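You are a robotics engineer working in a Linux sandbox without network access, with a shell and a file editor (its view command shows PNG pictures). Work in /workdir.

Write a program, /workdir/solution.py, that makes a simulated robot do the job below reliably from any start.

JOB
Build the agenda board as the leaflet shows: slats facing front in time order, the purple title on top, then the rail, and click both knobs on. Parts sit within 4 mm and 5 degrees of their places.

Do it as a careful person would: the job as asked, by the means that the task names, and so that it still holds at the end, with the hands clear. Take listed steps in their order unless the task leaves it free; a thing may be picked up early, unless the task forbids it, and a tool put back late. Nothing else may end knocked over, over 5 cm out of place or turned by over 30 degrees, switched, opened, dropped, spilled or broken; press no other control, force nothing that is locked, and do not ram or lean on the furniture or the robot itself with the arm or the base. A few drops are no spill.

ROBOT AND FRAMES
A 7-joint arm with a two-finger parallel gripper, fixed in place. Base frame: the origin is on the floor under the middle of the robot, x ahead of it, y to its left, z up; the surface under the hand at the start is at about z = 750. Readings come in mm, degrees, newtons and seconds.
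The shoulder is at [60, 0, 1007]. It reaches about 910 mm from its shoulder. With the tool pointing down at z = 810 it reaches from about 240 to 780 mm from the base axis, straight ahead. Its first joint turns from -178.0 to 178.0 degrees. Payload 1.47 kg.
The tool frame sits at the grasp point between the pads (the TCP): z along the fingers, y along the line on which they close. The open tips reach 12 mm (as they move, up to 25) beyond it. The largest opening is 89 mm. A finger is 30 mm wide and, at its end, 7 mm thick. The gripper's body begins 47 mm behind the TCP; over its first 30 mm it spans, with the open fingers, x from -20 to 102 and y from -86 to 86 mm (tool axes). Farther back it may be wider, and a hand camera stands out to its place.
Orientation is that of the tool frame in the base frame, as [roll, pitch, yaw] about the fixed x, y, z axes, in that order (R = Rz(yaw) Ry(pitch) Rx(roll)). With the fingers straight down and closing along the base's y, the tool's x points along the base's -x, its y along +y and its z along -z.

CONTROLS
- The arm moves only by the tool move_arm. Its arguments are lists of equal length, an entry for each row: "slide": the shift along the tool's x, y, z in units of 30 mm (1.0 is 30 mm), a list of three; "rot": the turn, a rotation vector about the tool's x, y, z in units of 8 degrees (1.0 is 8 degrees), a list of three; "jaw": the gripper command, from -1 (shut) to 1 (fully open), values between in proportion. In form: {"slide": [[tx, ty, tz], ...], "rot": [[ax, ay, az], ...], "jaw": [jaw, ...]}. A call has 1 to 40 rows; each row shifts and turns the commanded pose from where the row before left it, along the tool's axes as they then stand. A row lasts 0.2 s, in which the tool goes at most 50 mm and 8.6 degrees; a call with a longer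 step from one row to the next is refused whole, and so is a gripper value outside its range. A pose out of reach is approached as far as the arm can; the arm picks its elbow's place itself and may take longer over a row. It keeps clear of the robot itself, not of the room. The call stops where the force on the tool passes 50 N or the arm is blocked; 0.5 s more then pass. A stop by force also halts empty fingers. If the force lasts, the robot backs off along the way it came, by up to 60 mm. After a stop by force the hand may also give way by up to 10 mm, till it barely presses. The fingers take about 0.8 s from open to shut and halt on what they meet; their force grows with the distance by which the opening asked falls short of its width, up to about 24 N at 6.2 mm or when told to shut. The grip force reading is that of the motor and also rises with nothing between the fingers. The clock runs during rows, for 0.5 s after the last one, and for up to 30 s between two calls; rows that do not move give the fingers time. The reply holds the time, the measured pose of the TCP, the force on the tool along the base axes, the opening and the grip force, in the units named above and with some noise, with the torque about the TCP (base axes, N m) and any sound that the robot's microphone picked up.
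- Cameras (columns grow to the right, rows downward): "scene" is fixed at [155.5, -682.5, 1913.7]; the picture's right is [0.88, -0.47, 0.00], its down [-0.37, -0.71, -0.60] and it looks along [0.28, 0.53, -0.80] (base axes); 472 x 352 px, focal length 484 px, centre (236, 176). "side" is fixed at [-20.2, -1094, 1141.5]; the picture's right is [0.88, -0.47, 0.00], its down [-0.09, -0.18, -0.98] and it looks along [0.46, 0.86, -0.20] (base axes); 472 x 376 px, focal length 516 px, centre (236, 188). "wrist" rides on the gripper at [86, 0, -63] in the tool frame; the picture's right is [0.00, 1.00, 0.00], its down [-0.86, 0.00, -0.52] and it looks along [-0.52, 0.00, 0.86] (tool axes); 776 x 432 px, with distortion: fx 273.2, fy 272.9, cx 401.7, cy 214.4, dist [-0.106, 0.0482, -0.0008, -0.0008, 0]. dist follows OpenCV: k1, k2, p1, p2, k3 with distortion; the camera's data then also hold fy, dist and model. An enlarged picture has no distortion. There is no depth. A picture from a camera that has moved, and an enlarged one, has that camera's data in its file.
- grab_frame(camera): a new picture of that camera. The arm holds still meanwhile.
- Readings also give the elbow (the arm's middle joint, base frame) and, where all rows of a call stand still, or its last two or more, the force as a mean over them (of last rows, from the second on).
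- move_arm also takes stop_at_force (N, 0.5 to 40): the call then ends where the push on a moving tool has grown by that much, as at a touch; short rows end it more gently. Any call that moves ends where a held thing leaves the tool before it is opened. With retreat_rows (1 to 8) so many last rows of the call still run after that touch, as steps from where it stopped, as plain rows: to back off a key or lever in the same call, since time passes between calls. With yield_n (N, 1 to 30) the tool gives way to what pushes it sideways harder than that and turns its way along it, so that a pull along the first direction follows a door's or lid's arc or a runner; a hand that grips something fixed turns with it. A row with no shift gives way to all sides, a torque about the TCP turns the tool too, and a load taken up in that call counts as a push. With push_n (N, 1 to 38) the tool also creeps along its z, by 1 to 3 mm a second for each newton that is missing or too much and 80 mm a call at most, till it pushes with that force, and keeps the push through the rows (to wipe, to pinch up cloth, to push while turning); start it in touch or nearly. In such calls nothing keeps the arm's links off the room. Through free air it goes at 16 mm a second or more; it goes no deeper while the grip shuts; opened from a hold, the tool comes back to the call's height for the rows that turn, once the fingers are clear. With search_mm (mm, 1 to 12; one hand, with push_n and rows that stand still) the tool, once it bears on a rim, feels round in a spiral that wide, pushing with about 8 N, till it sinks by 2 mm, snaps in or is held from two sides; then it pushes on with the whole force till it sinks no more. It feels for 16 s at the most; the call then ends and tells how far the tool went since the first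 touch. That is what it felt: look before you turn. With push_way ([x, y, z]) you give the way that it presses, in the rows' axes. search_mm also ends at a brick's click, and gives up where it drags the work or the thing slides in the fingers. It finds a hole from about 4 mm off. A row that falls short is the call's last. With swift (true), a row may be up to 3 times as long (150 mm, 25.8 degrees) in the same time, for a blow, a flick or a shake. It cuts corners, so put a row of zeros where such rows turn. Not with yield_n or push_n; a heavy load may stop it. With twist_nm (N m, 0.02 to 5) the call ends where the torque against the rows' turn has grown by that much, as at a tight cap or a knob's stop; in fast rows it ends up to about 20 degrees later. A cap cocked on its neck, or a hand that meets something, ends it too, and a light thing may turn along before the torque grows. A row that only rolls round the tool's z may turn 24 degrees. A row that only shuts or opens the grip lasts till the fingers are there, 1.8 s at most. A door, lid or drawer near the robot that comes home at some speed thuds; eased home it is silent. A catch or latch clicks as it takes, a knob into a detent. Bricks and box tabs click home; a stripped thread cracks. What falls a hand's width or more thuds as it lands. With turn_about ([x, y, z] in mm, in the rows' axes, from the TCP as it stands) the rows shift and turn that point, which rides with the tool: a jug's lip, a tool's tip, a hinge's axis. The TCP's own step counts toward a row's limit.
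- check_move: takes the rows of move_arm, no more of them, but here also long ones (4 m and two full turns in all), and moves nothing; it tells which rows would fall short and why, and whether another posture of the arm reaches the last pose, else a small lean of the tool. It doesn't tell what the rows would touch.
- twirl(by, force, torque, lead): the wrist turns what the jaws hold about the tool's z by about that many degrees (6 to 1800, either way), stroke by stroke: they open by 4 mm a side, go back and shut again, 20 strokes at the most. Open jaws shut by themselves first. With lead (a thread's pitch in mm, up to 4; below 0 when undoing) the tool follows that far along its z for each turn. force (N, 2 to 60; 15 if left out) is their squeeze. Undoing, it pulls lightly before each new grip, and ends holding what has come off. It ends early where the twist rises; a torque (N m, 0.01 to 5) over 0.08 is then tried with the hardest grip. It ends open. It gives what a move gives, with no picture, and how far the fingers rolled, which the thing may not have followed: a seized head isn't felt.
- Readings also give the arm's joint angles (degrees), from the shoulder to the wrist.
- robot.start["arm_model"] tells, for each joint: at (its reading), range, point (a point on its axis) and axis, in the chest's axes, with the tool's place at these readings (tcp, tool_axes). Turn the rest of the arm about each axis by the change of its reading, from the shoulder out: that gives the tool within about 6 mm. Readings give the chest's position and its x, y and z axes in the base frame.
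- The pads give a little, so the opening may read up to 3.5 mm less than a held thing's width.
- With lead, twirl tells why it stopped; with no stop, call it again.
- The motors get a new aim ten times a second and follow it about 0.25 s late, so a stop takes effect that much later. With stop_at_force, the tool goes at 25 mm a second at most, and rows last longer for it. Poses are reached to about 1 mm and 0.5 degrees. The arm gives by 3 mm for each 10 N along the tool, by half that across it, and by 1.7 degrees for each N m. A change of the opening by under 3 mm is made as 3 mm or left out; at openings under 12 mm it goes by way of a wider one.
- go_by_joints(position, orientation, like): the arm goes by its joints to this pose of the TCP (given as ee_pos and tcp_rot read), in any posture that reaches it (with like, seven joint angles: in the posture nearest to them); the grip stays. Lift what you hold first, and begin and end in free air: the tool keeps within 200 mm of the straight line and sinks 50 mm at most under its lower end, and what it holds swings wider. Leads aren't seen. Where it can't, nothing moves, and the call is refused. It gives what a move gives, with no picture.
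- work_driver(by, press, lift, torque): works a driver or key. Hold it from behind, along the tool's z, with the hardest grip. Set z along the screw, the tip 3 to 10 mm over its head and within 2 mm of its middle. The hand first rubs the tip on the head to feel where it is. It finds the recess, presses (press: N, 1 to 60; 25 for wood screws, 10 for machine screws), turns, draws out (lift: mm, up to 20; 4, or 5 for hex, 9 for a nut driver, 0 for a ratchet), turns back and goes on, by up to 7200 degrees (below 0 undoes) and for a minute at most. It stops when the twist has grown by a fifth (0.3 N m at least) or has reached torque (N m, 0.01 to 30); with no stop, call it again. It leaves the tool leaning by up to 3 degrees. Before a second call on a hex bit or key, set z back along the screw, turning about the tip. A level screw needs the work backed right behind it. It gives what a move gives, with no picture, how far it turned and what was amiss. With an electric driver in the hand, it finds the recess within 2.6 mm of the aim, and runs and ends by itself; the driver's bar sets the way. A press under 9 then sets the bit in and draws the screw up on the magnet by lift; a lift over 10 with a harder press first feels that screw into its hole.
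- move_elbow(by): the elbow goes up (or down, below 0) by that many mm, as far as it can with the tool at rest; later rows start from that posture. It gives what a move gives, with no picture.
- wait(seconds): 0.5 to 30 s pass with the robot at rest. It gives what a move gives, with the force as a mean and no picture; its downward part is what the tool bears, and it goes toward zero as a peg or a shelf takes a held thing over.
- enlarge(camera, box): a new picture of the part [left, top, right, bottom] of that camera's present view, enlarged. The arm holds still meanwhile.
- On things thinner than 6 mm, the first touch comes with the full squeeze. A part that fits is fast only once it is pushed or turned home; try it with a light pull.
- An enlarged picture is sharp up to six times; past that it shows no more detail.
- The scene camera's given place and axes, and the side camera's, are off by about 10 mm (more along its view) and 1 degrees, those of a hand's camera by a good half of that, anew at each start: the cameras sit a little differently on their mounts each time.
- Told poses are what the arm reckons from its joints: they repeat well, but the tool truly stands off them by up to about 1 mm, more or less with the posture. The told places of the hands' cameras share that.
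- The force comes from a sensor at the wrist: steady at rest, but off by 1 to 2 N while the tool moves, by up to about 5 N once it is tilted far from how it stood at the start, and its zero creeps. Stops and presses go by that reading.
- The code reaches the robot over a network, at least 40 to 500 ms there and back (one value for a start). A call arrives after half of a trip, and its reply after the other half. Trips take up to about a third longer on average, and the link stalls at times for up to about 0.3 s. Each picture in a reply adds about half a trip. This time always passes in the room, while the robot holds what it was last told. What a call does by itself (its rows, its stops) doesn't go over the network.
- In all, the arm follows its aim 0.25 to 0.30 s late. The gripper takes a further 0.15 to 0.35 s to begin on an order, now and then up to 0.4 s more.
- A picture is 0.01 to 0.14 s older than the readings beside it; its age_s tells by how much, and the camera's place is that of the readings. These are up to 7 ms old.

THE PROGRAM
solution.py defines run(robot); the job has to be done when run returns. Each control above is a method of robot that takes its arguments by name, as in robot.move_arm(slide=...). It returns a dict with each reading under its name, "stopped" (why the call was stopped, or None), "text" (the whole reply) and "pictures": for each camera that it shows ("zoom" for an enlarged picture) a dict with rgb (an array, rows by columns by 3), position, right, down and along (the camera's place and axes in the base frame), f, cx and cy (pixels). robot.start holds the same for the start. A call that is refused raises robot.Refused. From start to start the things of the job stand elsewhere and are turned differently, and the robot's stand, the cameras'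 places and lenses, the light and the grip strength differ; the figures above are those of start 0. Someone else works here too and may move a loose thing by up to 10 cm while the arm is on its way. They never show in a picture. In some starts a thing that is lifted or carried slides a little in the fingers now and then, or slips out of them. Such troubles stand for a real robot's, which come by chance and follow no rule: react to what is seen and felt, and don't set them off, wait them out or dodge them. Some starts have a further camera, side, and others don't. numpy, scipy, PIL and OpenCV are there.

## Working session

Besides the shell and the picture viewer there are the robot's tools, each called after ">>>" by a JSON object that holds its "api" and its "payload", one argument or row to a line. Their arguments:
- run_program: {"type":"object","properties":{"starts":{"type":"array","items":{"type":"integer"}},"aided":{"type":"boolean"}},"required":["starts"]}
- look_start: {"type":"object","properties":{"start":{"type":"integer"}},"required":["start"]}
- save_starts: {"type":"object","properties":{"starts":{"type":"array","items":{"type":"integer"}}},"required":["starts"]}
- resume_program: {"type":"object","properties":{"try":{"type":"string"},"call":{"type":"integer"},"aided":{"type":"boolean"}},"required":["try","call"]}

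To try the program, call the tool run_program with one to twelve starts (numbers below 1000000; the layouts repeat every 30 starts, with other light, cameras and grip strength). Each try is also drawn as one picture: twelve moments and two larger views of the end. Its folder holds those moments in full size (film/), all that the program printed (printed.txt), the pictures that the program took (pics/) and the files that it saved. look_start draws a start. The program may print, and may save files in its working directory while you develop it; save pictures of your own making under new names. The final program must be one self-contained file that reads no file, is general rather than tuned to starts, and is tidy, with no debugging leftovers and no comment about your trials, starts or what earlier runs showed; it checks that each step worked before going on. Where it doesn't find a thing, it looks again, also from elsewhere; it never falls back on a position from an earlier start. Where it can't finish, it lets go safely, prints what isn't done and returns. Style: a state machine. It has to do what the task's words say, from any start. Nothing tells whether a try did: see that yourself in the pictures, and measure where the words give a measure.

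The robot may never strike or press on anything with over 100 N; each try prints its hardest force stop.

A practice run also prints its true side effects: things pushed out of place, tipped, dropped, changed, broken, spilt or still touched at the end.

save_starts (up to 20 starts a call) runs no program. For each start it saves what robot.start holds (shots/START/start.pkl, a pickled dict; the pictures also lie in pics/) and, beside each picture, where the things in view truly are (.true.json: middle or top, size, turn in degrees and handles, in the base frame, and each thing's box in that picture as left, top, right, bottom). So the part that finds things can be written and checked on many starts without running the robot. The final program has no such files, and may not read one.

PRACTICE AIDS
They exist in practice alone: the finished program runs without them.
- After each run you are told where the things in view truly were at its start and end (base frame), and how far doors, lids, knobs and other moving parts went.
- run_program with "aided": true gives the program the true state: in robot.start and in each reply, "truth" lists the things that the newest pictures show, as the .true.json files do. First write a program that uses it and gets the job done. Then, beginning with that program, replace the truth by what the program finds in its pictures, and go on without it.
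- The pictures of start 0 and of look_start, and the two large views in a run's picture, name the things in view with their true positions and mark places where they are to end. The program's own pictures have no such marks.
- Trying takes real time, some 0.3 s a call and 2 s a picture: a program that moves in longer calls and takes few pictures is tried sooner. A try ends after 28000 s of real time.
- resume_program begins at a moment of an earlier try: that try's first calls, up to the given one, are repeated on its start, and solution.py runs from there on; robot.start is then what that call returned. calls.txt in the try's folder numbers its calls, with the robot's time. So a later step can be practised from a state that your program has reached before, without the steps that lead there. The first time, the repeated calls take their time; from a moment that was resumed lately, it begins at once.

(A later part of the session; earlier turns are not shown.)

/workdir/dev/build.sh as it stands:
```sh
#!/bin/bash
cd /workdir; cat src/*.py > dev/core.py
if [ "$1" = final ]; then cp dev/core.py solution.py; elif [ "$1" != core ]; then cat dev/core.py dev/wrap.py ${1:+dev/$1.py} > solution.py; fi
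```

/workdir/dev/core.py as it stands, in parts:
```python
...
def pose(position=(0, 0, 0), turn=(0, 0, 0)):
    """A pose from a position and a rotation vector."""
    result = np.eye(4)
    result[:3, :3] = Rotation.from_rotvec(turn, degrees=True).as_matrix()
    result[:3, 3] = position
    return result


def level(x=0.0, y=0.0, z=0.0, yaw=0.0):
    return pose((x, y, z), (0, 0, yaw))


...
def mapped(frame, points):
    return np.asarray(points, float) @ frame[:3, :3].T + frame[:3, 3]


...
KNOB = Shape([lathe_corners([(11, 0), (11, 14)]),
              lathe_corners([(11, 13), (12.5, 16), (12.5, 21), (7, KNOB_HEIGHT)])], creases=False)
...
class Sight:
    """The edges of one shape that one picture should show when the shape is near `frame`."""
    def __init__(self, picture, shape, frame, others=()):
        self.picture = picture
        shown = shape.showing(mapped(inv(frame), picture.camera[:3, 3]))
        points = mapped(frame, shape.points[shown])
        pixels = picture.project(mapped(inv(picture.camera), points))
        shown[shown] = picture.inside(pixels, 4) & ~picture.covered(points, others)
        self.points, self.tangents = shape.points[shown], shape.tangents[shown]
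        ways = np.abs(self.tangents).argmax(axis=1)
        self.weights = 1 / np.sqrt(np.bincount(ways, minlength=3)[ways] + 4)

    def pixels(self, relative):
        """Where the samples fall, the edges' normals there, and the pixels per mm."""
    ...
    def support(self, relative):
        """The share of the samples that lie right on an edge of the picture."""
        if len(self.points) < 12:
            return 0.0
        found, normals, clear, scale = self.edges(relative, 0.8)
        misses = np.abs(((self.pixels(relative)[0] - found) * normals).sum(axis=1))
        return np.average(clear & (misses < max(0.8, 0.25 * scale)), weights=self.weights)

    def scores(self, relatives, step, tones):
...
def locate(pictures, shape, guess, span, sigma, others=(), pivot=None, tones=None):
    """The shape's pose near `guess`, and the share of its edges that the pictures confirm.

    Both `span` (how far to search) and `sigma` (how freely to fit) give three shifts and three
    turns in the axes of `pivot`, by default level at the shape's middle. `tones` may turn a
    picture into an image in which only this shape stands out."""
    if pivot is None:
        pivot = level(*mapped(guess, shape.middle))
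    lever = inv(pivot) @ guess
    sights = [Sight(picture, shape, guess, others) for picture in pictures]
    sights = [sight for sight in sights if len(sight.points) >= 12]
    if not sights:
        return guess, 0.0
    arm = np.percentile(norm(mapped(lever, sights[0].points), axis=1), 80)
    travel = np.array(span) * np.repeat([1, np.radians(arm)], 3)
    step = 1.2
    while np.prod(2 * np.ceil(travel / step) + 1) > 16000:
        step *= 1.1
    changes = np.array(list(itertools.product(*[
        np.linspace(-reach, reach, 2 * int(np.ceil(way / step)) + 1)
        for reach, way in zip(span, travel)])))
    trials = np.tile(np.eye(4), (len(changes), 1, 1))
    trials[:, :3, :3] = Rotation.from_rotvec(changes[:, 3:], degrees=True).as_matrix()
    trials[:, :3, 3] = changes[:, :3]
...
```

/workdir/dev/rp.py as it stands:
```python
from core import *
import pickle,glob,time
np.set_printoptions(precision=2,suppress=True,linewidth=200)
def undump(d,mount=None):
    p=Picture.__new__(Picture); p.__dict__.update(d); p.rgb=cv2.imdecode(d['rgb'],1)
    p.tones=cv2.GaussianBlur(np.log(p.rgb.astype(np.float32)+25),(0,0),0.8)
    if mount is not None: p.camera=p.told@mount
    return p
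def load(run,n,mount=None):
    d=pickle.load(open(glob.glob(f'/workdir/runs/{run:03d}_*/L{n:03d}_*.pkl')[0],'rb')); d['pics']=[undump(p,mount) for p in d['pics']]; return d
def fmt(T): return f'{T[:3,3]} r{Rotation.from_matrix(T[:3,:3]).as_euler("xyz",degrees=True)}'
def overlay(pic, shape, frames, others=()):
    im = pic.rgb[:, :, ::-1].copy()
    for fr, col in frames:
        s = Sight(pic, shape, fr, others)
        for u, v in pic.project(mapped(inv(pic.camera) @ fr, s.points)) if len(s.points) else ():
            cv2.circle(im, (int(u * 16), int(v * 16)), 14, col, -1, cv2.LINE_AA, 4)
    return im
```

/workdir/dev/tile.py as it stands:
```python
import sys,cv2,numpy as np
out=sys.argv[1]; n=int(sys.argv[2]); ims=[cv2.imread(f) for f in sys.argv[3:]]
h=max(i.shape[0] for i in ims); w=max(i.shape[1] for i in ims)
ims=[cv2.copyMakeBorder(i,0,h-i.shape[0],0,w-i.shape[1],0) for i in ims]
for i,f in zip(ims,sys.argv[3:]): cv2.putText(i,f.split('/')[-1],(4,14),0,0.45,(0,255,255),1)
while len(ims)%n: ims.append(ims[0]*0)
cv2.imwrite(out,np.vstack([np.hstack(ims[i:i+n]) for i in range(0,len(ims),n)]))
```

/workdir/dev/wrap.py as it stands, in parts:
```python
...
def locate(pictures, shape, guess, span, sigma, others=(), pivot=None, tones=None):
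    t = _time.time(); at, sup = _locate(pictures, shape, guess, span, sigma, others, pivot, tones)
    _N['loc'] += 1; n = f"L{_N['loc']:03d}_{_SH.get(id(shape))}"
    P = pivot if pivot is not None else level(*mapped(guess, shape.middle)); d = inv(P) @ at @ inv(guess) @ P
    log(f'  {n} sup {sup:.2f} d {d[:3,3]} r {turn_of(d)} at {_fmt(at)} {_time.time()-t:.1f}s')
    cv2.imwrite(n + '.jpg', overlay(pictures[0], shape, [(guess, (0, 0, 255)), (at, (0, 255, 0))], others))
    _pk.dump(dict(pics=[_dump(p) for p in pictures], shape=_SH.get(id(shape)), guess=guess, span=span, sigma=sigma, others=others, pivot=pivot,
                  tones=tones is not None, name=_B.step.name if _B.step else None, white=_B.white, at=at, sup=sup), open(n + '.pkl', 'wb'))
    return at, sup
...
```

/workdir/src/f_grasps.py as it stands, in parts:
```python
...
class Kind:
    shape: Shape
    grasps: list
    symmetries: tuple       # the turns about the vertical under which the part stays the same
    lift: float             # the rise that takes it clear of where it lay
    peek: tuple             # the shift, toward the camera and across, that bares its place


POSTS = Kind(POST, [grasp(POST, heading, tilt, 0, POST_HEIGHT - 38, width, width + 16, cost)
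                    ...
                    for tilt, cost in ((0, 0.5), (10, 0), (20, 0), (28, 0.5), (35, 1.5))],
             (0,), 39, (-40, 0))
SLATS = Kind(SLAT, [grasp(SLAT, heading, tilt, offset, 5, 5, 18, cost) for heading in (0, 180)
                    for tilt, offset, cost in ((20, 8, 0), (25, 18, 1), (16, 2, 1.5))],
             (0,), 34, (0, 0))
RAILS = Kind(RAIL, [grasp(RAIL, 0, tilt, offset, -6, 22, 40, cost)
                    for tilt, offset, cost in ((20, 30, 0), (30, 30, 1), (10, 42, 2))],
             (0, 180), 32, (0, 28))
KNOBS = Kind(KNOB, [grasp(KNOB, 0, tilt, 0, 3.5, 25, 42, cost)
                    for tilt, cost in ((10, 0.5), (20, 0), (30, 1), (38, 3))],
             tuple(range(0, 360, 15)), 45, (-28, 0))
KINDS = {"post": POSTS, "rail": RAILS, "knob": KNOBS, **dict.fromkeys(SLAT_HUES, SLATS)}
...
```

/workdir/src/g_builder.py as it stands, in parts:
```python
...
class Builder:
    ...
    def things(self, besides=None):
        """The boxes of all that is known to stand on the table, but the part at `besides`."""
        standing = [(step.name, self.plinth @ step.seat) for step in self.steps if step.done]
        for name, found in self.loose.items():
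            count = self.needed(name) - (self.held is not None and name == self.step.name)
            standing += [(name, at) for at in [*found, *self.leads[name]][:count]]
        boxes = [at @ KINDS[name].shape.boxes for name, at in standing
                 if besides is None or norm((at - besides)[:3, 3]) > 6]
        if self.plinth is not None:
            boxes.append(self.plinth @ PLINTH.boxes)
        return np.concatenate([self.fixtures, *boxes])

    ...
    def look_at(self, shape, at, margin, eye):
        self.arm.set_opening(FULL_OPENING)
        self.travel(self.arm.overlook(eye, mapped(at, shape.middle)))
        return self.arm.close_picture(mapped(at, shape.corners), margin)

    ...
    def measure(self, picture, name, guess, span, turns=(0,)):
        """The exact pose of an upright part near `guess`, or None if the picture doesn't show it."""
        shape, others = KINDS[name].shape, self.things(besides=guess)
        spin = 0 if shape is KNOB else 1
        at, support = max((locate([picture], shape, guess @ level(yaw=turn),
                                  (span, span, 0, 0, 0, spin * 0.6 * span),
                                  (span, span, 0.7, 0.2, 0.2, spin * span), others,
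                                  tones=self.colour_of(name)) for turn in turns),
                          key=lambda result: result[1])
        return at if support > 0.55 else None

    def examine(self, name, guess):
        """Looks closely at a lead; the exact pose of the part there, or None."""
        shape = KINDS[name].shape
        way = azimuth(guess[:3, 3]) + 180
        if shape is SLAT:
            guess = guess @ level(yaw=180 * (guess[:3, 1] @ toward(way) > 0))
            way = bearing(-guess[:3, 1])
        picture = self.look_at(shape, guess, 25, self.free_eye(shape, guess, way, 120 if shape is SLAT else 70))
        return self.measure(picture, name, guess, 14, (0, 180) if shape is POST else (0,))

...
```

View /workdir/tmp/a.png

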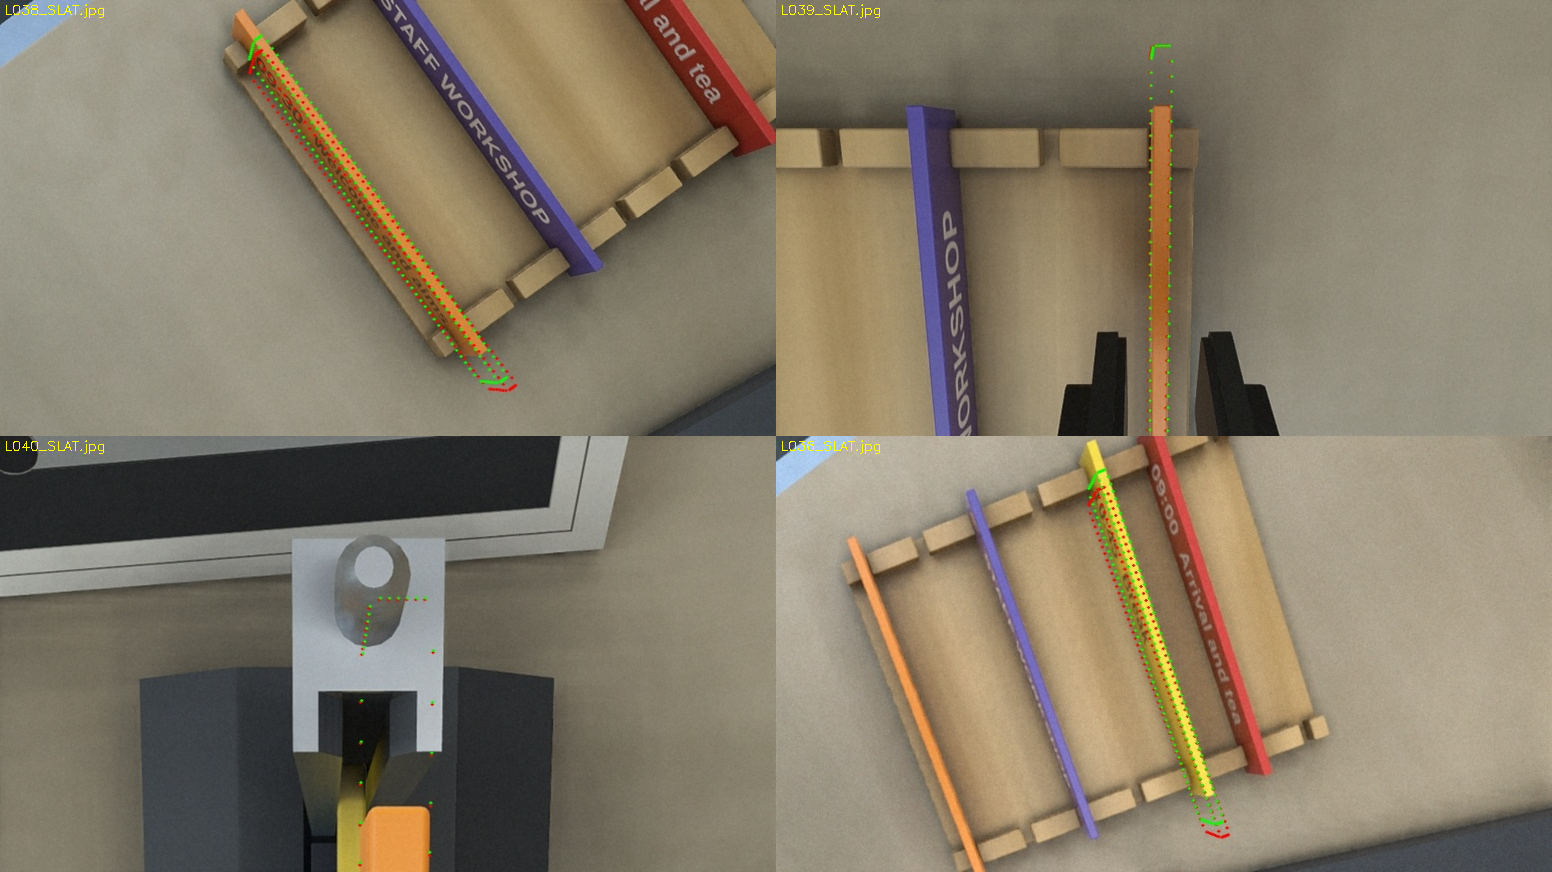

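```bash
cd /workdir; python3 - <<'E'
s=open('src/b_vision.py').read()
s=s.replace('''        self.weights = 1 / np.sqrt(np.bincount(ways, minlength=3)[ways] + 4)
''','''        self.weights = 1 / np.sqrt(np.bincount(ways, minlength=3)[ways] + 4)
        self.lengthwise = ways == np.argmax(shape.high - shape.low)
''')
s=s.replace('''        """The share of the samples that lie right on an edge of the picture."""''','''        """The share of the samples that lie right on an edge of the picture: the geometric mean
        of that along the shape and that at its ends."""''')
s=s.replace('''        return np.average(clear & (misses < max(0.8, 0.25 * scale)), weights=self.weights)
''','''        hits = clear & (misses < max(0.8, 0.25 * scale))
        return np.sqrt(np.prod([hits[group].mean() if group.sum() > 4 else hits.mean()
                                for group in (self.lengthwise, ~self.lengthwise)]))
''')
s=s.replace('''turns in the axes of `pivot`, by default level at the shape's middle.''','''turns in the axes of `pivot`, by default the shape's own at its middle.''')
s=s.replace('''        pivot = level(*mapped(guess, shape.middle))
''','''        pivot = guess @ pose(shape.middle)
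''')
s=s.replace('''    arm = np.percentile(norm(mapped(lever, sights[0].points), axis=1), 80)
    travel = np.array(span) * np.repeat([1, np.radians(arm)], 3)
''','''    squares = mapped(lever, sights[0].points) ** 2
    radii = np.sqrt(np.percentile(squares.sum(axis=1, keepdims=True) - squares, 80, axis=0))
    travel = np.array(span) * np.r_[1, 1, 1, np.radians(radii)]
''')
open('src/b_vision.py','w').write(s)
s=open('dev/wrap.py').read()
s=s.replace("level(*mapped(guess, shape.middle))","guess @ pose(shape.middle)")
open('dev/wrap.py','w').write(s)
E
cat > dev/t8.py <<'E'
# replay all locate calls of the given runs, print old/new support
from rp import *
import core,sys
for pat in sys.argv[1:]:
  for f in sorted(glob.glob(f'/workdir/runs/{pat}.pkl')):
    d=pickle.load(open(f,'rb')); P=[undump(p) for p in d['pics']]; sh=getattr(core,d['shape'])
    sup=np.mean([Sight(p,sh,d['at'],d['others']).support(inv(p.camera)@d['at']) for p in P])
    print(f.split('/')[-1][1:-4],f"{d['sup']:.2f}>{sup:.2f}",end=' | ')
  print()
E
dev/build.sh core; cd dev; python3 t8.py '011*/L*' '012_start6/L*' '012_start7/L03[7-9]*' '012_start7/L04*' '012_start3/L036*'
```

```text
001_PLINTH 0.95>0.96 | 002_PLINTH 1.00>1.00 | 003_PLINTH 0.99>0.99 | 004_PLINTH 0.74>0.71 | 005_POST 0.89>0.89 | 006_POST 0.54>0.51 | 007_POST 0.85>0.84 | 008_POST 0.51>0.52 | 009_POST 0.86>0.87 | 010_POST 0.83>0.83 | 011_PLINTH 1.00>1.00 | 012_POST 0.88>0.89 | 013_POST 0.89>0.90 | 014_POST 0.83>0.82 | 015_PLINTH 0.97>0.97 | 016_POST 0.88>0.88 | 017_SLAT 0.78>0.69 | 018_SLAT 0.99>0.99 | 019_SLAT 0.91>0.92 | 020_POST 0.89>0.89 | 021_SLAT 0.97>0.97 | 022_SLAT 0.80>0.83 | 023_SLAT 0.92>0.92 | 024_SLAT 0.63>0.52 | 025_SLAT 0.81>0.77 | 026_POST 0.90>0.88 | 027_SLAT 0.98>0.98 | 028_SLAT 0.82>0.84 | 029_SLAT 0.92>0.89 | 030_SLAT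 0.96>0.97 | 031_POST 0.91>0.92 | 032_SLAT 0.98>0.98 | 033_SLAT 0.84>0.79 | 034_SLAT 0.86>0.87 | 035_SLAT 0.86>0.86 | 036_POST 0.88>0.88 | 037_SLAT 0.99>0.99 | 038_SLAT 0.85>0.81 | 039_SLAT 1.00>1.00 | 040_SLAT 0.92>0.93 | 041_POST 0.95>0.96 | 042_SLAT 1.00>1.00 | 043_SLAT 0.77>0.80 | 044_SLAT 0.91>0.92 | 045_SLAT 0.91>0.92 | 046_POST 0.94>0.94 | 047_SLAT 0.96>0.77 | 048_SLAT 0.89>0.91 | 049_SLAT 0.97>0.98 | 050_SLAT 0.91>0.93 | 051_POST 0.89>0.91 | 052_SLAT 1.00>1.00 | 053_RAIL 0.61>0.63 | 054_RAIL 0.61>0.63 | 055_RAIL 0.85>0.84 | 056_POST 0.88>0.87 | 057_RAIL 0.70>0.69 | 058_KNOB 0.66>0.72 | 059_KNOB 0.79>0.77 | 060_KNOB 0.76>0.70 | 061_KNOB 0.75>0.70 | 062_POST 0.62>0.58 | 063_KNOB 0.75>0.74 | 064_KNOB 0.29>0.32 | 065_KNOB 0.67>0.73 | 
001_PLINTH 0.95>0.95 | 002_PLINTH 0.99>0.99 | 003_PLINTH 0.98>0.98 | 004_PLINTH 0.81>0.84 | 005_POST 0.44>0.41 | 006_POST 0.40>0.34 | 007_POST 0.74>0.74 | 008_POST 0.45>0.40 | 009_POST 0.25>0.14 | 010_POST 0.14>0.06 | 011_POST 0.31>0.30 | 012_POST 0.34>0.13 | 013_POST 0.40>0.28 | 014_POST 0.40>0.32 | 015_POST 0.18>0.13 | 016_POST 0.09>0.09 | 017_POST 0.39>0.38 | 018_POST 0.31>0.30 | 019_POST 0.26>0.27 | 020_POST 0.34>0.36 | 021_POST 0.20>0.15 | 022_POST 0.25>0.16 | 023_POST 0.20>0.17 | 024_POST 0.09>0.10 | 025_POST 0.35>0.35 | 026_POST 0.30>0.31 | 027_POST 0.32>0.30 | 028_POST 0.40>0.37 | 029_POST 0.18>0.17 | 030_POST 0.13>0.13 | 031_POST 0.23>0.20 | 032_POST 0.23>0.22 | 033_POST 0.36>0.34 | 034_POST 0.31>0.30 | 035_POST 0.23>0.22 | 036_POST 0.16>0.17 | 037_POST 0.86>0.86 | 038_POST 0.89>0.91 | 039_PLINTH 0.95>0.95 | 040_POST 0.88>0.89 | 
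037_SLAT 0.27>0.26 | 038_SLAT 0.65>0.44 | 039_SLAT 0.55>0.00 | 
040_SLAT 0.51>0.43 | 041_SLAT 0.46>0.46 | 042_POST 0.93>0.95 | 
036_SLAT 0.64>0.40 | 
```

```bash
cd /workdir; R=runs/011_start0; python3 dev/tile.py tmp/a.png 2 $R/L024*.jpg $R/L053*.jpg $R/L054*.jpg $R/L058*.jpg $R/L060*.jpg $R/L062*.jpg
```

```text
(no output)
```

View /workdir/tmp/a.png

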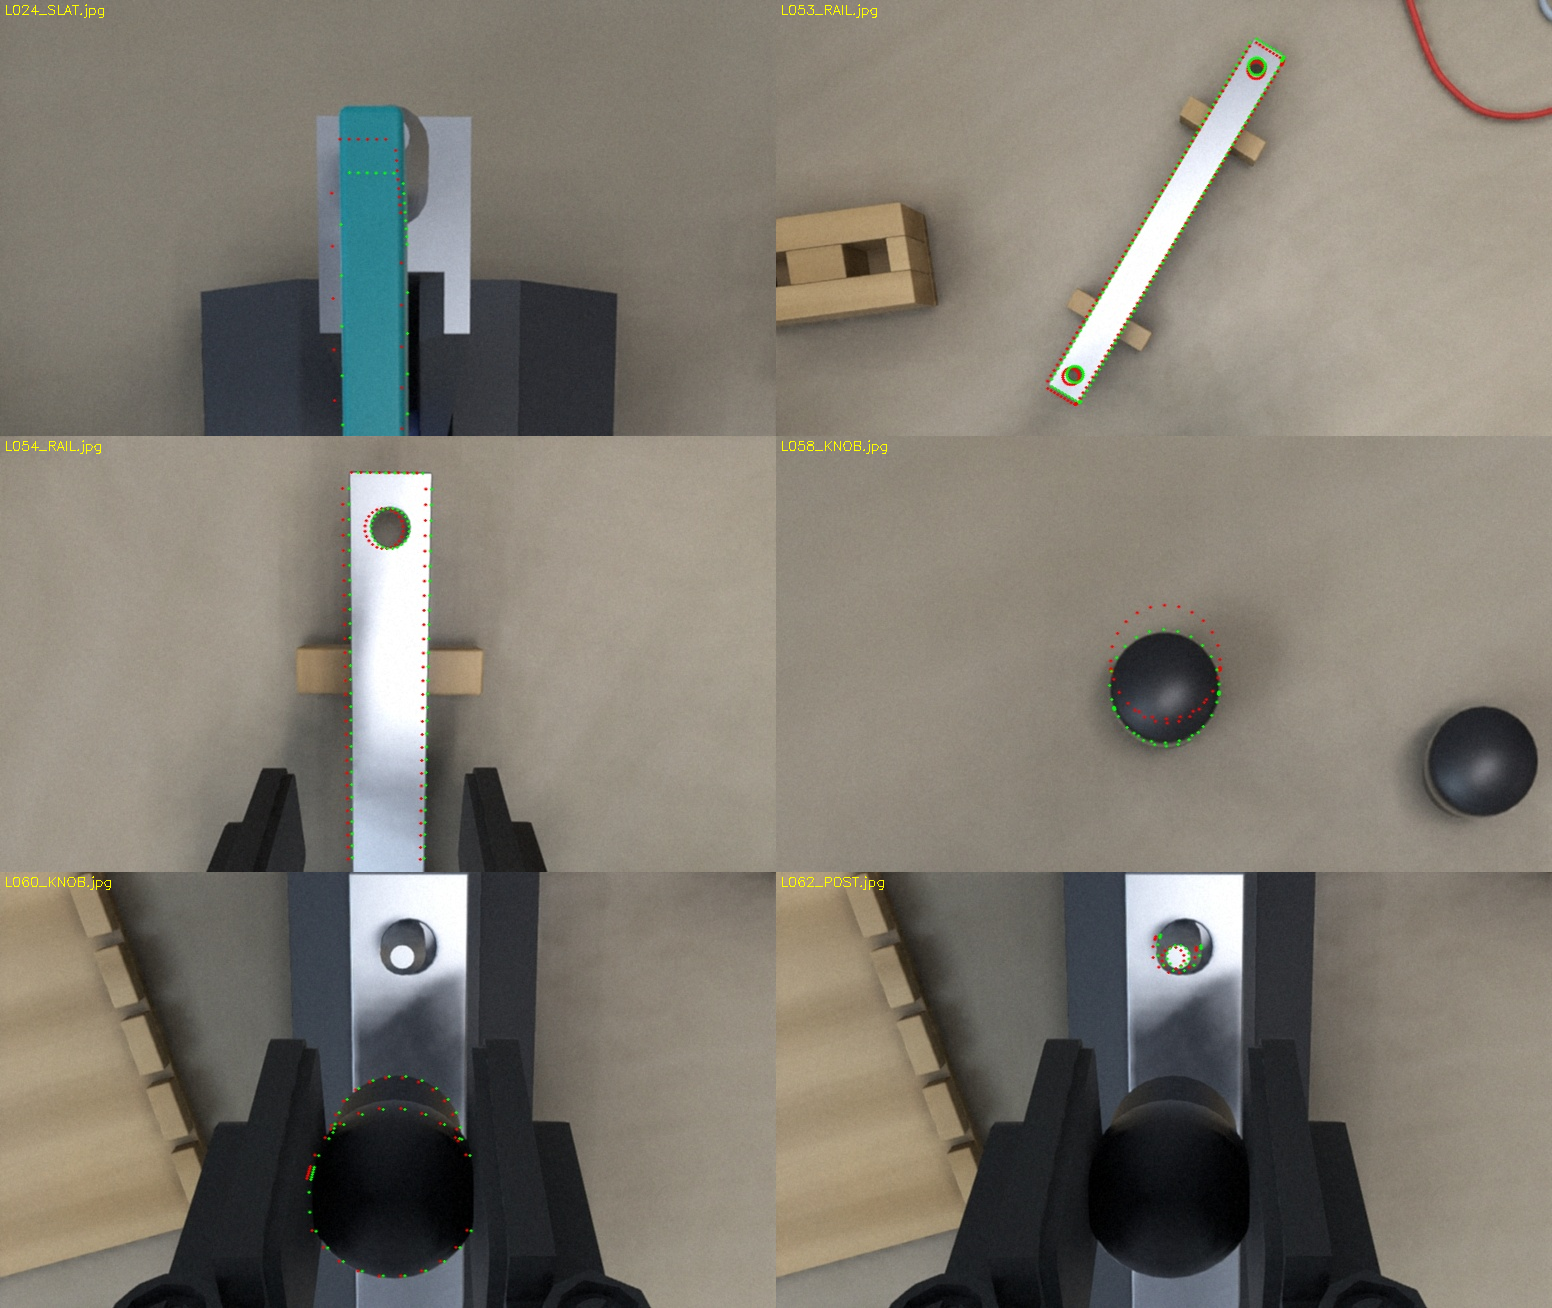

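```bash
cd /workdir; python3 - <<'E'
s=open('src/f_grasps.py').read()
s=s.replace('''    peek: tuple             # the shift, toward the camera and across, that bares its place
''','''    peek: tuple             # the shift, toward the camera and across, that bares its place
    doubt: tuple            # how far a lead may be off: along, across and in its turn
''')
s=s.replace('(0,), 39, (-40, 0))','(0,), 39, (-40, 0), (26, 26, 22))').replace('(0,), 34, (0, 0))','(0,), 34, (0, 0), (38, 15, 7))')
s=s.replace('32, (0, 28))','32, (0, 28), (25, 20, 7))').replace('45, (-28, 0))','45, (-28, 0), (22, 22, 0))')
open('src/f_grasps.py','w').write(s)
s=open('src/g_builder.py').read()
s=s.replace('''        spin = 0 if shape is KNOB else 1
        at, support = max((locate([picture], shape, guess @ level(yaw=turn),
                                  (span, span, 0, 0, 0, spin * 0.6 * span),
                                  (span, span, 0.7, 0.2, 0.2, spin * span), others,''','''        along, sideways, spin = np.minimum(KINDS[name].doubt, (span, span, 0.8 * span))
        at, support = max((locate([picture], shape, guess @ level(yaw=turn), (along, sideways, 0, 0, 0, spin),
                                  (along, sideways, 0.7, 0.2, 0.2, spin), others,''')
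s=s.replace('self.measure(picture, name, guess, 14,','self.measure(picture, name, guess, 40,').replace('self.look_at(shape, guess, 25,','self.look_at(shape, guess, 35,')
s=s.replace('''[*found, *self.leads[name]][:count]]''','''[*found, *self.leads[name] * (name == "post")][:count]]''')
s=s.replace('support > 0.55 else None','support > 0.5 else None')
open('src/g_builder.py','w').write(s)
E
dev/build.sh
```

```text
(no output)
```

>>> {"api": "run_program", "payload": {
  "starts": [3,6,7,9,11,12,13,14,15,19],
  "aided": true
}}

```text
start 3: the program ran to its end; ended at 533 s after 295 calls; force stops 0; side effects: none; picture: runs/013_start3/film.png
truly, at the start (base frame, mm): agenda plinth middle [555.0, 265.0, 768.0], turned -22.0 degrees; grooved post middle [687.0, 45.0, 864.0], turned -94.0 degrees; grooved post middle [683.0, -15.0, 864.0], turned 86.0 degrees; blue slat middle [496.0, 510.0, 768.0], turned -104.0 degrees; teal slat middle [595.0, 486.0, 768.0], turned -104.0 degrees; green slat middle [430.0, 526.0, 768.0], turned -104.0 degrees; yellow slat middle [529.0, 502.0, 768.0], turned -104.0 degrees; orange slat middle [397.0, 534.0, 768.0], turned -104.0 degrees; red slat middle [562.0, 494.0, 768.0], turned -104.0 degrees; purple slat middle [463.0, 518.0, 768.0], turned -104.0 degrees; top rail middle [534.0, -62.0, 768.0], turned -115.0 degrees; black knob middle [705.0, -117.0, 763.0], turned -83.0 degrees; black knob middle [786.0, -171.0, 763.0], turned 67.0 degrees; rail rest middle [534.0, -62.0, 757.0], turned -115.0 degrees; red plug middle [598.0, -285.0, 756.0], turned -90.0 degrees; post block middle [685.0, 15.0, 768.0], turned -94.0 degrees
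truly, at the end (base frame, mm): agenda plinth middle [555.0, 265.0, 768.0], turned -22.0 degrees; grooved post middle [653.0, 225.0, 866.0], turned 158.0 degrees; grooved post middle [456.0, 305.0, 866.0], turned -22.0 degrees; blue slat middle [554.0, 265.0, 798.0], turned -22.0 degrees; teal slat middle [555.0, 265.0, 822.0], turned -22.0 degrees; green slat middle [555.0, 265.0, 846.0], turned -22.0 degrees; yellow slat middle [556.0, 265.0, 870.0], turned -22.0 degrees; orange slat middle [556.0, 265.0, 894.0], turned -22.0 degrees; red slat middle [555.0, 265.0, 918.0], turned -22.0 degrees; purple slat middle [555.0, 265.0, 942.0], turned -22.0 degrees; top rail middle [554.0, 265.0, 959.0], turned 158.0 degrees; black knob middle [657.0, 224.0, 976.0], turned -90.0 degrees; black knob middle [453.0, 307.0, 976.0], turned 59.0 degrees; rail rest middle [534.0, -62.0, 757.0], turned -115.0 degrees; slat rack middle [498.0, 509.0, 757.0], turned -104.0 degrees; post block middle [685.0, 15.0, 768.0], turned -94.0 degrees
CHECK failed yellow
CHECK: the arm fell short
Not done: []

start 6: the program ran to its end; ended at 523 s after 269 calls; force stops 0; side effects: none; picture: runs/013_start6/film.png
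truly, at the start (base frame, mm): agenda plinth middle [566.0, 149.0, 768.0], turned 59.0 degrees; grooved post middle [789.0, 5.0, 864.0], turned -107.0 degrees; grooved post middle [772.0, -52.0, 864.0], turned 73.0 degrees; blue slat middle [524.0, 438.0, 768.0], turned -83.0 degrees; teal slat middle [625.0, 451.0, 768.0], turned -83.0 degrees; green slat middle [457.0, 429.0, 768.0], turned -83.0 degrees; yellow slat middle [558.0, 443.0, 768.0], turned -83.0 degrees; orange slat middle [423.0, 425.0, 768.0], turned -83.0 degrees; red slat middle [592.0, 447.0, 768.0], turned -83.0 degrees; purple slat middle [490.0, 434.0, 768.0], turned -83.0 degrees; top rail middle [576.0, -159.0, 768.0], turned -104.0 degrees; black knob middle [678.0, -219.0, 763.0], turned 54.0 degrees; black knob middle [674.0, -269.0, 763.0], turned 119.0 degrees; rail rest middle [576.0, -159.0, 757.0], turned -104.0 degrees
truly, at the end (base frame, mm): agenda plinth middle [566.0, 149.0, 768.0], turned 59.0 degrees; grooved post middle [621.0, 239.0, 866.0], turned -121.0 degrees; grooved post middle [510.0, 58.0, 866.0], turned 58.0 degrees; blue slat middle [565.0, 148.0, 798.0], turned 59.0 degrees; teal slat middle [565.0, 148.0, 822.0], turned 59.0 degrees; green slat middle [566.0, 148.0, 846.0], turned 59.0 degrees; yellow slat middle [565.0, 148.0, 870.0], turned 59.0 degrees; orange slat middle [565.0, 148.0, 894.0], turned 59.0 degrees; red slat middle [566.0, 149.0, 918.0], turned 59.0 degrees; purple slat middle [565.0, 148.0, 942.0], turned 59.0 degrees; top rail middle [566.0, 148.0, 959.0], turned 59.0 degrees; black knob middle [623.0, 243.0, 976.0], turned 128.0 degrees; black knob middle [508.0, 54.0, 976.0], turned -152.0 degrees; rail rest middle [576.0, -159.0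, 757.0], turned -104.0 degrees; post block middle [781.0, -23.0, 768.0], turned -107.0 degrees
CHECK failed yellow
Not done: []

start 7: the program ran to its end; ended at 567 s after 266 calls; force stops 0; side effects: none; picture: runs/013_start7/film.png
truly, at the start (base frame, mm): agenda plinth middle [616.0, 170.0, 768.0], turned -7.0 degrees; grooved post middle [626.0, 22.0, 864.0], turned -78.0 degrees; grooved post middle [638.0, -37.0, 864.0], turned 102.0 degrees; blue slat middle [571.0, 426.0, 768.0], turned -90.0 degrees; teal slat middle [673.0, 426.0, 768.0], turned -90.0 degrees; green slat middle [503.0, 426.0, 768.0], turned -90.0 degrees; yellow slat middle [605.0, 426.0, 768.0], turned -90.0 degrees; orange slat middle [469.0, 426.0, 768.0], turned -90.0 degrees; red slat middle [639.0, 426.0, 768.0], turned -90.0 degrees; purple slat middle [537.0, 426.0, 768.0], turned -90.0 degrees; top rail middle [464.0, -169.0, 768.0], turned -63.0 degrees; black knob middle [570.0, -209.0, 763.0], turned 99.0 degrees; black knob middle [738.0, -196.0, 763.0], turned 74.0 degrees; rail rest middle [464.0, -169.0, 757.0], turned -63.0 degrees; post block middle [632.0, -7.0, 768.0], turned -78.0 degrees
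truly, at the end (base frame, mm): agenda plinth middle [616.0, 170.0, 768.0], turned -7.0 degrees; grooved post middle [510.0, 182.0, 866.0], turned -7.0 degrees; grooved post middle [721.0, 157.0, 866.0], turned 173.0 degrees; blue slat middle [615.0, 169.0, 798.0], turned -7.0 degrees; teal slat middle [616.0, 170.0, 822.0], turned -7.0 degrees; green slat middle [615.0, 170.0, 846.0], turned -7.0 degrees; yellow slat middle [615.0, 170.0, 870.0], turned -7.0 degrees; orange slat middle [616.0, 169.0, 894.0], turned -7.0 degrees; red slat middle [615.0, 169.0, 918.0], turned -7.0 degrees; purple slat middle [615.0, 169.0, 942.0], turned -7.0 degrees; top rail middle [615.0, 169.0, 959.0], turned -7.0 degrees; black knob middle [725.0, 157.0, 976.0], turned 107.0 degrees; black knob middle [506.0, 182.0, 976.0], turned 82.0 degrees; post block middle [632.0, -7.0, 768.0], turned -78.0 degrees; rail rest middle [464.0, -169.0, 757.0], turned -63.0 degrees
Not done: []

start 9: the program ran to its end; ended at 62 s after 29 calls; force stops 0; side effects: none; picture: runs/013_start9/film.png
truly, at the start (base frame, mm): agenda plinth middle [423.0, 35.0, 768.0], turned -161.0 degrees; grooved post middle [632.0, 3.0, 864.0], turned -61.0 degrees; grooved post middle [661.0, -49.0, 864.0], turned 119.0 degrees; blue slat middle [558.0, 377.0, 768.0], turned -78.0 degrees; teal slat middle [658.0, 398.0, 768.0], turned -78.0 degrees; green slat middle [491.0, 364.0, 768.0], turned -78.0 degrees; yellow slat middle [591.0, 384.0, 768.0], turned -78.0 degrees; orange slat middle [458.0, 357.0, 768.0], turned -78.0 degrees; red slat middle [624.0, 391.0, 768.0], turned -78.0 degrees; purple slat middle [524.0, 370.0, 768.0], turned -78.0 degrees; top rail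 middle [548.0, -266.0, 768.0], turned -91.0 degrees; black knob middle [695.0, -249.0, 763.0], turned 80.0 degrees; black knob middle [765.0, -204.0, 763.0], turned 102.0 degrees; slat rack middle [558.0, 377.0, 757.0], turned -78.0 degrees
truly, at the end (base frame, mm): agenda plinth middle [423.0, 35.0, 768.0], turned -161.0 degrees; grooved post middle [632.0, 3.0, 864.0], turned -61.0 degrees; grooved post middle [661.0, -49.0, 864.0], turned 119.0 degrees; blue slat middle [558.0, 377.0, 768.0], turned -78.0 degrees; teal slat middle [658.0, 398.0, 768.0], turned -78.0 degrees; green slat middle [491.0, 364.0, 768.0], turned -78.0 degrees; yellow slat middle [591.0, 384.0, 768.0], turned -78.0 degrees; orange slat middle [458.0, 357.0, 768.0], turned -78.0 degrees; red slat middle [624.0, 391.0, 768.0], turned -78.0 degrees; purple slat middle [524.0, 370.0, 768.0], turned -78.0 degrees; top rail middle [548.0, -266.0, 768.0], turned -91.0 degrees; black knob middle [695.0, -249.0, 763.0], turned 80.0 degrees; black knob middle [765.0, -204.0, 763.0], turned 102.0 degrees; rail rest middle [548.0, -266.0, 757.0], turned -91.0 degrees; red plug middle [598.0, -435.0, 756.0], turned -90.0 degrees; control unit middle [720.0, -488.0, 789.0], turned -90.0 degrees
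STUDY: the plinth was not found
Not done: []

start 11: the program ran to its end; ended at 464 s after 267 calls; force stops 0; side effects: none; picture: runs/013_start11/film.png
truly, at the start (base frame, mm): agenda plinth middle [580.0, 23.0, 768.0], turned 179.0 degrees; grooved post middle [621.0, -119.0, 864.0], turned -70.0 degrees; grooved post middle [642.0, -175.0, 864.0], turned 110.0 degrees; blue slat middle [621.0, 350.0, 768.0], turned -92.0 degrees; teal slat middle [723.0, 347.0, 768.0], turned -92.0 degrees; green slat middle [553.0, 353.0, 768.0], turned -92.0 degrees; yellow slat middle [655.0, 349.0, 768.0], turned -92.0 degrees; orange slat middle [519.0, 354.0, 768.0], turned -92.0 degrees; red slat middle [689.0, 348.0, 768.0], turned -92.0 degrees; purple slat middle [587.0, 352.0, 768.0], turned -92.0 degrees; top rail middle [430.0, -265.0, 768.0], turned -103.0 degrees; black knob middle [611.0, -304.0, 763.0], turned 98.0 degrees; black knob middle [602.0, -400.0, 763.0], turned 126.0 degrees; rail rest middle [430.0, -265.0, 757.0], turned -103.0 degrees; post block middle [631.0, -147.0, 768.0], turned -70.0 degrees
truly, at the end (base frame, mm): agenda plinth middle [580.0, 23.0, 768.0], turned 179.0 degrees; grooved post middle [474.0, 25.0, 866.0], turned -1.0 degrees; grooved post middle [686.0, 21.0, 866.0], turned 179.0 degrees; blue slat middle [580.0, 23.0, 798.0], turned 179.0 degrees; teal slat middle [580.0, 23.0, 822.0], turned 179.0 degrees; green slat middle [580.0, 23.0, 846.0], turned 179.0 degrees; yellow slat middle [580.0, 23.0, 870.0], turned 179.0 degrees; orange slat middle [581.0, 23.0, 894.0], turned 179.0 degrees; red slat middle [581.0, 23.0, 918.0], turned 179.0 degrees; purple slat middle [581.0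, 23.0, 942.0], turned 179.0 degrees; top rail middle [579.0, 24.0, 959.0], turned -1.0 degrees; black knob middle [470.0, 25.0, 976.0], turned 127.0 degrees; black knob middle [690.0, 21.0, 976.0], turned 154.0 degrees; slat rack middle [619.0, 350.0, 757.0], turned -92.0 degrees
Not done: []

start 12: the program ran to its end; ended at 497 s after 271 calls; force stops 0; side effects: none; picture: runs/013_start12/film.png
truly, at the start (base frame, mm): agenda plinth middle [584.0, 53.0, 768.0], turned 146.0 degrees; grooved post middle [816.0, -168.0, 864.0], turned -124.0 degrees; grooved post middle [782.0, -217.0, 864.0], turned 56.0 degrees; blue slat middle [614.0, 303.0, 768.0], turned -88.0 degrees; teal slat middle [716.0, 306.0, 768.0], turned -88.0 degrees; green slat middle [546.0, 301.0, 768.0], turned -88.0 degrees; yellow slat middle [648.0, 304.0, 768.0], turned -88.0 degrees; orange slat middle [512.0, 300.0, 768.0], turned -88.0 degrees; red slat middle [682.0, 305.0, 768.0], turned -88.0 degrees; purple slat middle [580.0, 302.0, 768.0], turned -88.0 degrees; top rail middle [489.0, -212.0, 768.0], turned -97.0 degrees; black knob middle [589.0, -253.0, 763.0], turned 86.0 degrees; black knob middle [665.0, -393.0, 763.0], turned 1.0 degrees; rail rest middle [489.0, -212.0, 757.0], turned -97.0 degrees; post block middle [799.0, -192.0, 768.0], turned -124.0 degrees; agenda board leaflet middle [883.0, 106.0, 883.0], turned -86.0 degrees
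truly, at the end (base frame, mm): agenda plinth middle [584.0, 53.0, 768.0], turned 146.0 degrees; grooved post middle [496.0, 112.0, 866.0], turned -34.0 degrees; grooved post middle [673.0, -6.0, 866.0], turned 146.0 degrees; blue slat middle [585.0, 53.0, 798.0], turned 146.0 degrees; teal slat middle [585.0, 53.0, 822.0], turned 146.0 degrees; green slat middle [585.0, 53.0, 846.0], turned 146.0 degrees; yellow slat middle [585.0, 53.0, 870.0], turned 146.0 degrees; orange slat middle [584.0, 53.0, 894.0], turned 146.0 degrees; red slat middle [585.0, 53.0, 918.0], turned 146.0 degrees; purple slat middle [585.0, 53.0, 942.0], turned 146.0 degrees; top rail middle [584.0, 53.0, 959.0], turned -34.0 degrees; black knob middle [492.0, 114.0, 976.0], turned 83.0 degrees; black knob middle [676.0, -8.0, 976.0], turned -3.0 degrees; slat rack middle [614.0, 303.0, 757.0], turned -88.0 degrees
Not done: []

start 13: the program ran to its end; ended at 502 s after 272 calls; force stops 0; side effects: none; picture: runs/013_start13/film.png
truly, at the start (base frame, mm): agenda plinth middle [634.0, 167.0, 768.0], turned -39.0 degrees; grooved post middle [649.0, -26.0, 864.0], turned -107.0 degrees; grooved post middle [631.0, -83.0, 864.0], turned 73.0 degrees; blue slat middle [546.0, 420.0, 768.0], turned -87.0 degrees; teal slat middle [648.0, 425.0, 768.0], turned -87.0 degrees; green slat middle [478.0, 417.0, 768.0], turned -87.0 degrees; yellow slat middle [580.0, 422.0, 768.0], turned -87.0 degrees; orange slat middle [444.0, 415.0, 768.0], turned -87.0 degrees; red slat middle [614.0, 423.0, 768.0], turned -87.0 degrees; purple slat middle [512.0, 418.0, 768.0], turned -87.0 degrees; top rail middle [460.0, -145.0, 768.0], turned -107.0 degrees; black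 knob middle [611.0, -197.0, 763.0], turned -71.0 degrees; black knob middle [715.0, -262.0, 763.0], turned 156.0 degrees; rail rest middle [460.0, -145.0, 757.0], turned -107.0 degrees; post block middle [640.0, -55.0, 768.0], turned -107.0 degrees; red plug middle [598.0, -385.0, 756.0], turned -90.0 degrees
truly, at the end (base frame, mm): agenda plinth middle [634.0, 167.0, 768.0], turned -39.0 degrees; grooved post middle [717.0, 101.0, 866.0], turned 141.0 degrees; grooved post middle [551.0, 234.0, 866.0], turned -39.0 degrees; blue slat middle [635.0, 167.0, 798.0], turned -39.0 degrees; teal slat middle [635.0, 167.0, 822.0], turned -39.0 degrees; green slat middle [635.0, 167.0, 846.0], turned -39.0 degrees; yellow slat middle [634.0, 168.0, 870.0], turned -39.0 degrees; orange slat middle [635.0, 167.0, 894.0], turned -39.0 degrees; red slat middle [634.0, 168.0, 918.0], turned -39.0 degrees; purple slat middle [635.0, 167.0, 942.0], turned -39.0 degrees; top rail middle [634.0, 168.0, 959.0], turned -39.0 degrees; black knob middle [547.0, 237.0, 976.0], turned -94.0 degrees; black knob middle [720.0, 99.0, 976.0], turned 132.0 degrees; post block middle [640.0, -55.0, 768.0], turned -107.0 degrees; rail rest middle [460.0, -145.0, 757.0], turned -107.0 degrees; slat rack middle [548.0, 420.0, 757.0], turned -87.0 degrees
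Not done: []

start 14: the program ran to its end; ended at 25 s after 12 calls; force stops 1, the hardest at 65 N; side effects: none; picture: runs/013_start14/film.png
truly, at the start (base frame, mm): agenda plinth middle [507.0, 232.0, 768.0], turned 61.0 degrees; grooved post middle [720.0, 10.0, 864.0], turned -84.0 degrees; grooved post middle [726.0, -49.0, 864.0], turned 96.0 degrees; blue slat middle [492.0, 528.0, 768.0], turned -88.0 degrees; teal slat middle [594.0, 532.0, 768.0], turned -88.0 degrees; green slat middle [424.0, 525.0, 768.0], turned -88.0 degrees; yellow slat middle [526.0, 529.0, 768.0], turned -88.0 degrees; orange slat middle [390.0, 523.0, 768.0], turned -88.0 degrees; red slat middle [560.0, 531.0, 768.0], turned -88.0 degrees; purple slat middle [458.0, 526.0, 768.0], turned -88.0 degrees; top rail middle [559.0, -108.0, 768.0], turned -93.0 degrees; black knob middle [695.0, -121.0, 763.0], turned -66.0 degrees; black knob middle [691.0, -213.0, 763.0], turned 100.0 degrees; slat rack middle [492.0, 528.0, 757.0], turned -88.0 degrees
truly, at the end (base frame, mm): agenda plinth middle [507.0, 232.0, 768.0], turned 61.0 degrees; grooved post middle [720.0, 10.0, 864.0], turned -84.0 degrees; grooved post middle [726.0, -49.0, 864.0], turned 96.0 degrees; blue slat middle [492.0, 528.0, 768.0], turned -88.0 degrees; teal slat middle [594.0, 532.0, 768.0], turned -88.0 degrees; green slat middle [424.0, 525.0, 768.0], turned -88.0 degrees; yellow slat middle [526.0, 529.0, 768.0], turned -88.0 degrees; orange slat middle [390.0, 523.0, 768.0], turned -88.0 degrees; red slat middle [560.0, 531.0, 768.0], turned -88.0 degrees; purple slat middle [458.0, 526.0, 768.0], turned -88.0 degrees; top rail middle [559.0, -108.0, 768.0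], turned -93.0 degrees; black knob middle [695.0, -121.0, 763.0], turned -66.0 degrees; black knob middle [691.0, -213.0, 763.0], turned 100.0 degrees; slat rack middle [492.0, 528.0, 757.0], turned -88.0 degrees
STUDY: the arm fell short
Not done: []

start 15: the program ran to its end; ended at 232 s after 124 calls; force stops 0; side effects: none; picture: runs/013_start15/film.png
truly, at the start (base frame, mm): agenda plinth middle [475.0, 38.0, 768.0], turned -175.0 degrees; grooved post middle [683.0, -101.0, 864.0], turned -104.0 degrees; grooved post middle [668.0, -159.0, 864.0], turned 76.0 degrees; blue slat middle [644.0, 281.0, 768.0], turned -97.0 degrees; teal slat middle [745.0, 270.0, 768.0], turned -97.0 degrees; green slat middle [576.0, 289.0, 768.0], turned -97.0 degrees; yellow slat middle [678.0, 277.0, 768.0], turned -97.0 degrees; orange slat middle [543.0, 293.0, 768.0], turned -97.0 degrees; red slat middle [712.0, 273.0, 768.0], turned -97.0 degrees; purple slat middle [610.0, 285.0, 768.0], turned -97.0 degrees; top rail middle [527.0, -316.0, 768.0], turned -102.0 degrees; black knob middle [740.0, -290.0, 763.0], turned 72.0 degrees; black knob middle [623.0, -252.0, 763.0], turned 102.0 degrees; rail rest middle [527.0, -316.0, 757.0], turned -102.0 degrees; post block middle [675.0, -130.0, 768.0], turned -104.0 degrees
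truly, at the end (base frame, mm): agenda plinth middle [475.0, 38.0, 768.0], turned -175.0 degrees; grooved post middle [581.0, 48.0, 866.0], turned -175.0 degrees; grooved post middle [370.0, 29.0, 866.0], turned 5.0 degrees; blue slat middle [476.0, 38.0, 798.0], turned -175.0 degrees; teal slat middle [475.0, 38.0, 822.0], turned -175.0 degrees; green slat middle [476.0, 38.0, 846.0], turned -175.0 degrees; yellow slat middle [678.0, 278.0, 768.0], turned -97.0 degrees; orange slat middle [543.0, 293.0, 768.0], turned -97.0 degrees; red slat middle [712.0, 273.0, 768.0], turned -97.0 degrees; purple slat middle [610.0, 285.0, 768.0], turned -97.0 degrees; top rail middle [527.0, -316.0, 768.0], turned -102.0 degrees; black knob middle [740.0, -290.0, 763.0], turned 72.0 degrees; black knob middle [623.0, -252.0, 763.0], turned 102.0 degrees; slat rack middle [644.0, 281.0, 757.0], turned -97.0 degrees; agenda board leaflet middle [903.0, 174.0, 883.0], turned -87.0 degrees; post block middle [675.0, -130.0, 768.0], turned -104.0 degrees
PICK: the yellow did not come free
Not done: ['yellow', 'orange', 'red', 'purple', 'rail', 'knob', 'knob']

start 19: the program ran to its end; ended at 124 s after 59 calls; force stops 0; side effects: none; picture: runs/013_start19/film.png
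truly, at the start (base frame, mm): agenda plinth middle [545.0, 36.0, 768.0], turned -5.0 degrees; grooved post middle [739.0, -172.0, 864.0], turned -118.0 degrees; grooved post middle [710.0, -225.0, 864.0], turned 62.0 degrees; blue slat middle [549.0, 307.0, 768.0], turned -107.0 degrees; teal slat middle [646.0, 277.0, 768.0], turned -107.0 degrees; green slat middle [484.0, 327.0, 768.0], turned -107.0 degrees; yellow slat middle [581.0, 297.0, 768.0], turned -107.0 degrees; orange slat middle [451.0, 337.0, 768.0], turned -107.0 degrees; red slat middle [614.0, 287.0, 768.0], turned -107.0 degrees; purple slat middle [516.0, 317.0, 768.0], turned -107.0 degrees; top rail middle [514.0, -294.0, 768.0], turned -64.0 degrees; black knob middle [614.0, -249.0, 763.0], turned 21.0 degrees; black knob middle [780.0, -349.0, 763.0], turned 60.0 degrees; rail rest middle [514.0, -294.0, 757.0], turned -64.0 degrees; red plug middle [598.0, -485.0, 756.0], turned -90.0 degrees; post block middle [725.0, -199.0, 768.0], turned -118.0 degrees
truly, at the end (base frame, mm): agenda plinth middle [545.0, 36.0, 768.0], turned -5.0 degrees; grooved post middle [437.0, 9.0, 792.0], turned -5.0 degrees; grooved post middle [651.0, 26.0, 866.0], turned 175.0 degrees; blue slat middle [549.0, 307.0, 768.0], turned -107.0 degrees; teal slat middle [646.0, 277.0, 768.0], turned -107.0 degrees; green slat middle [484.0, 327.0, 768.0], turned -107.0 degrees; yellow slat middle [581.0, 297.0, 768.0], turned -107.0 degrees; orange slat middle [451.0, 337.0, 768.0], turned -107.0 degrees; red slat middle [614.0, 287.0, 768.0], turned -107.0 degrees; purple slat middle [516.0, 317.0, 768.0], turned -107.0 degrees; top rail middle [514.0, -294.0, 768.0], turned -64.0 degrees; black knob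 middle [614.0, -249.0, 763.0], turned 21.0 degrees; black knob middle [780.0, -349.0, 763.0], turned 60.0 degrees; slat rack middle [549.0, 307.0, 757.0], turned -107.0 degrees; agenda board leaflet middle [867.0, 176.0, 883.0], turned -80.0 degrees
CHECK failed post
PICK: the blue is no longer there
Not done: ['blue', 'teal', 'green', 'yellow', 'orange', 'red', 'purple', 'rail', 'knob', 'knob']
```

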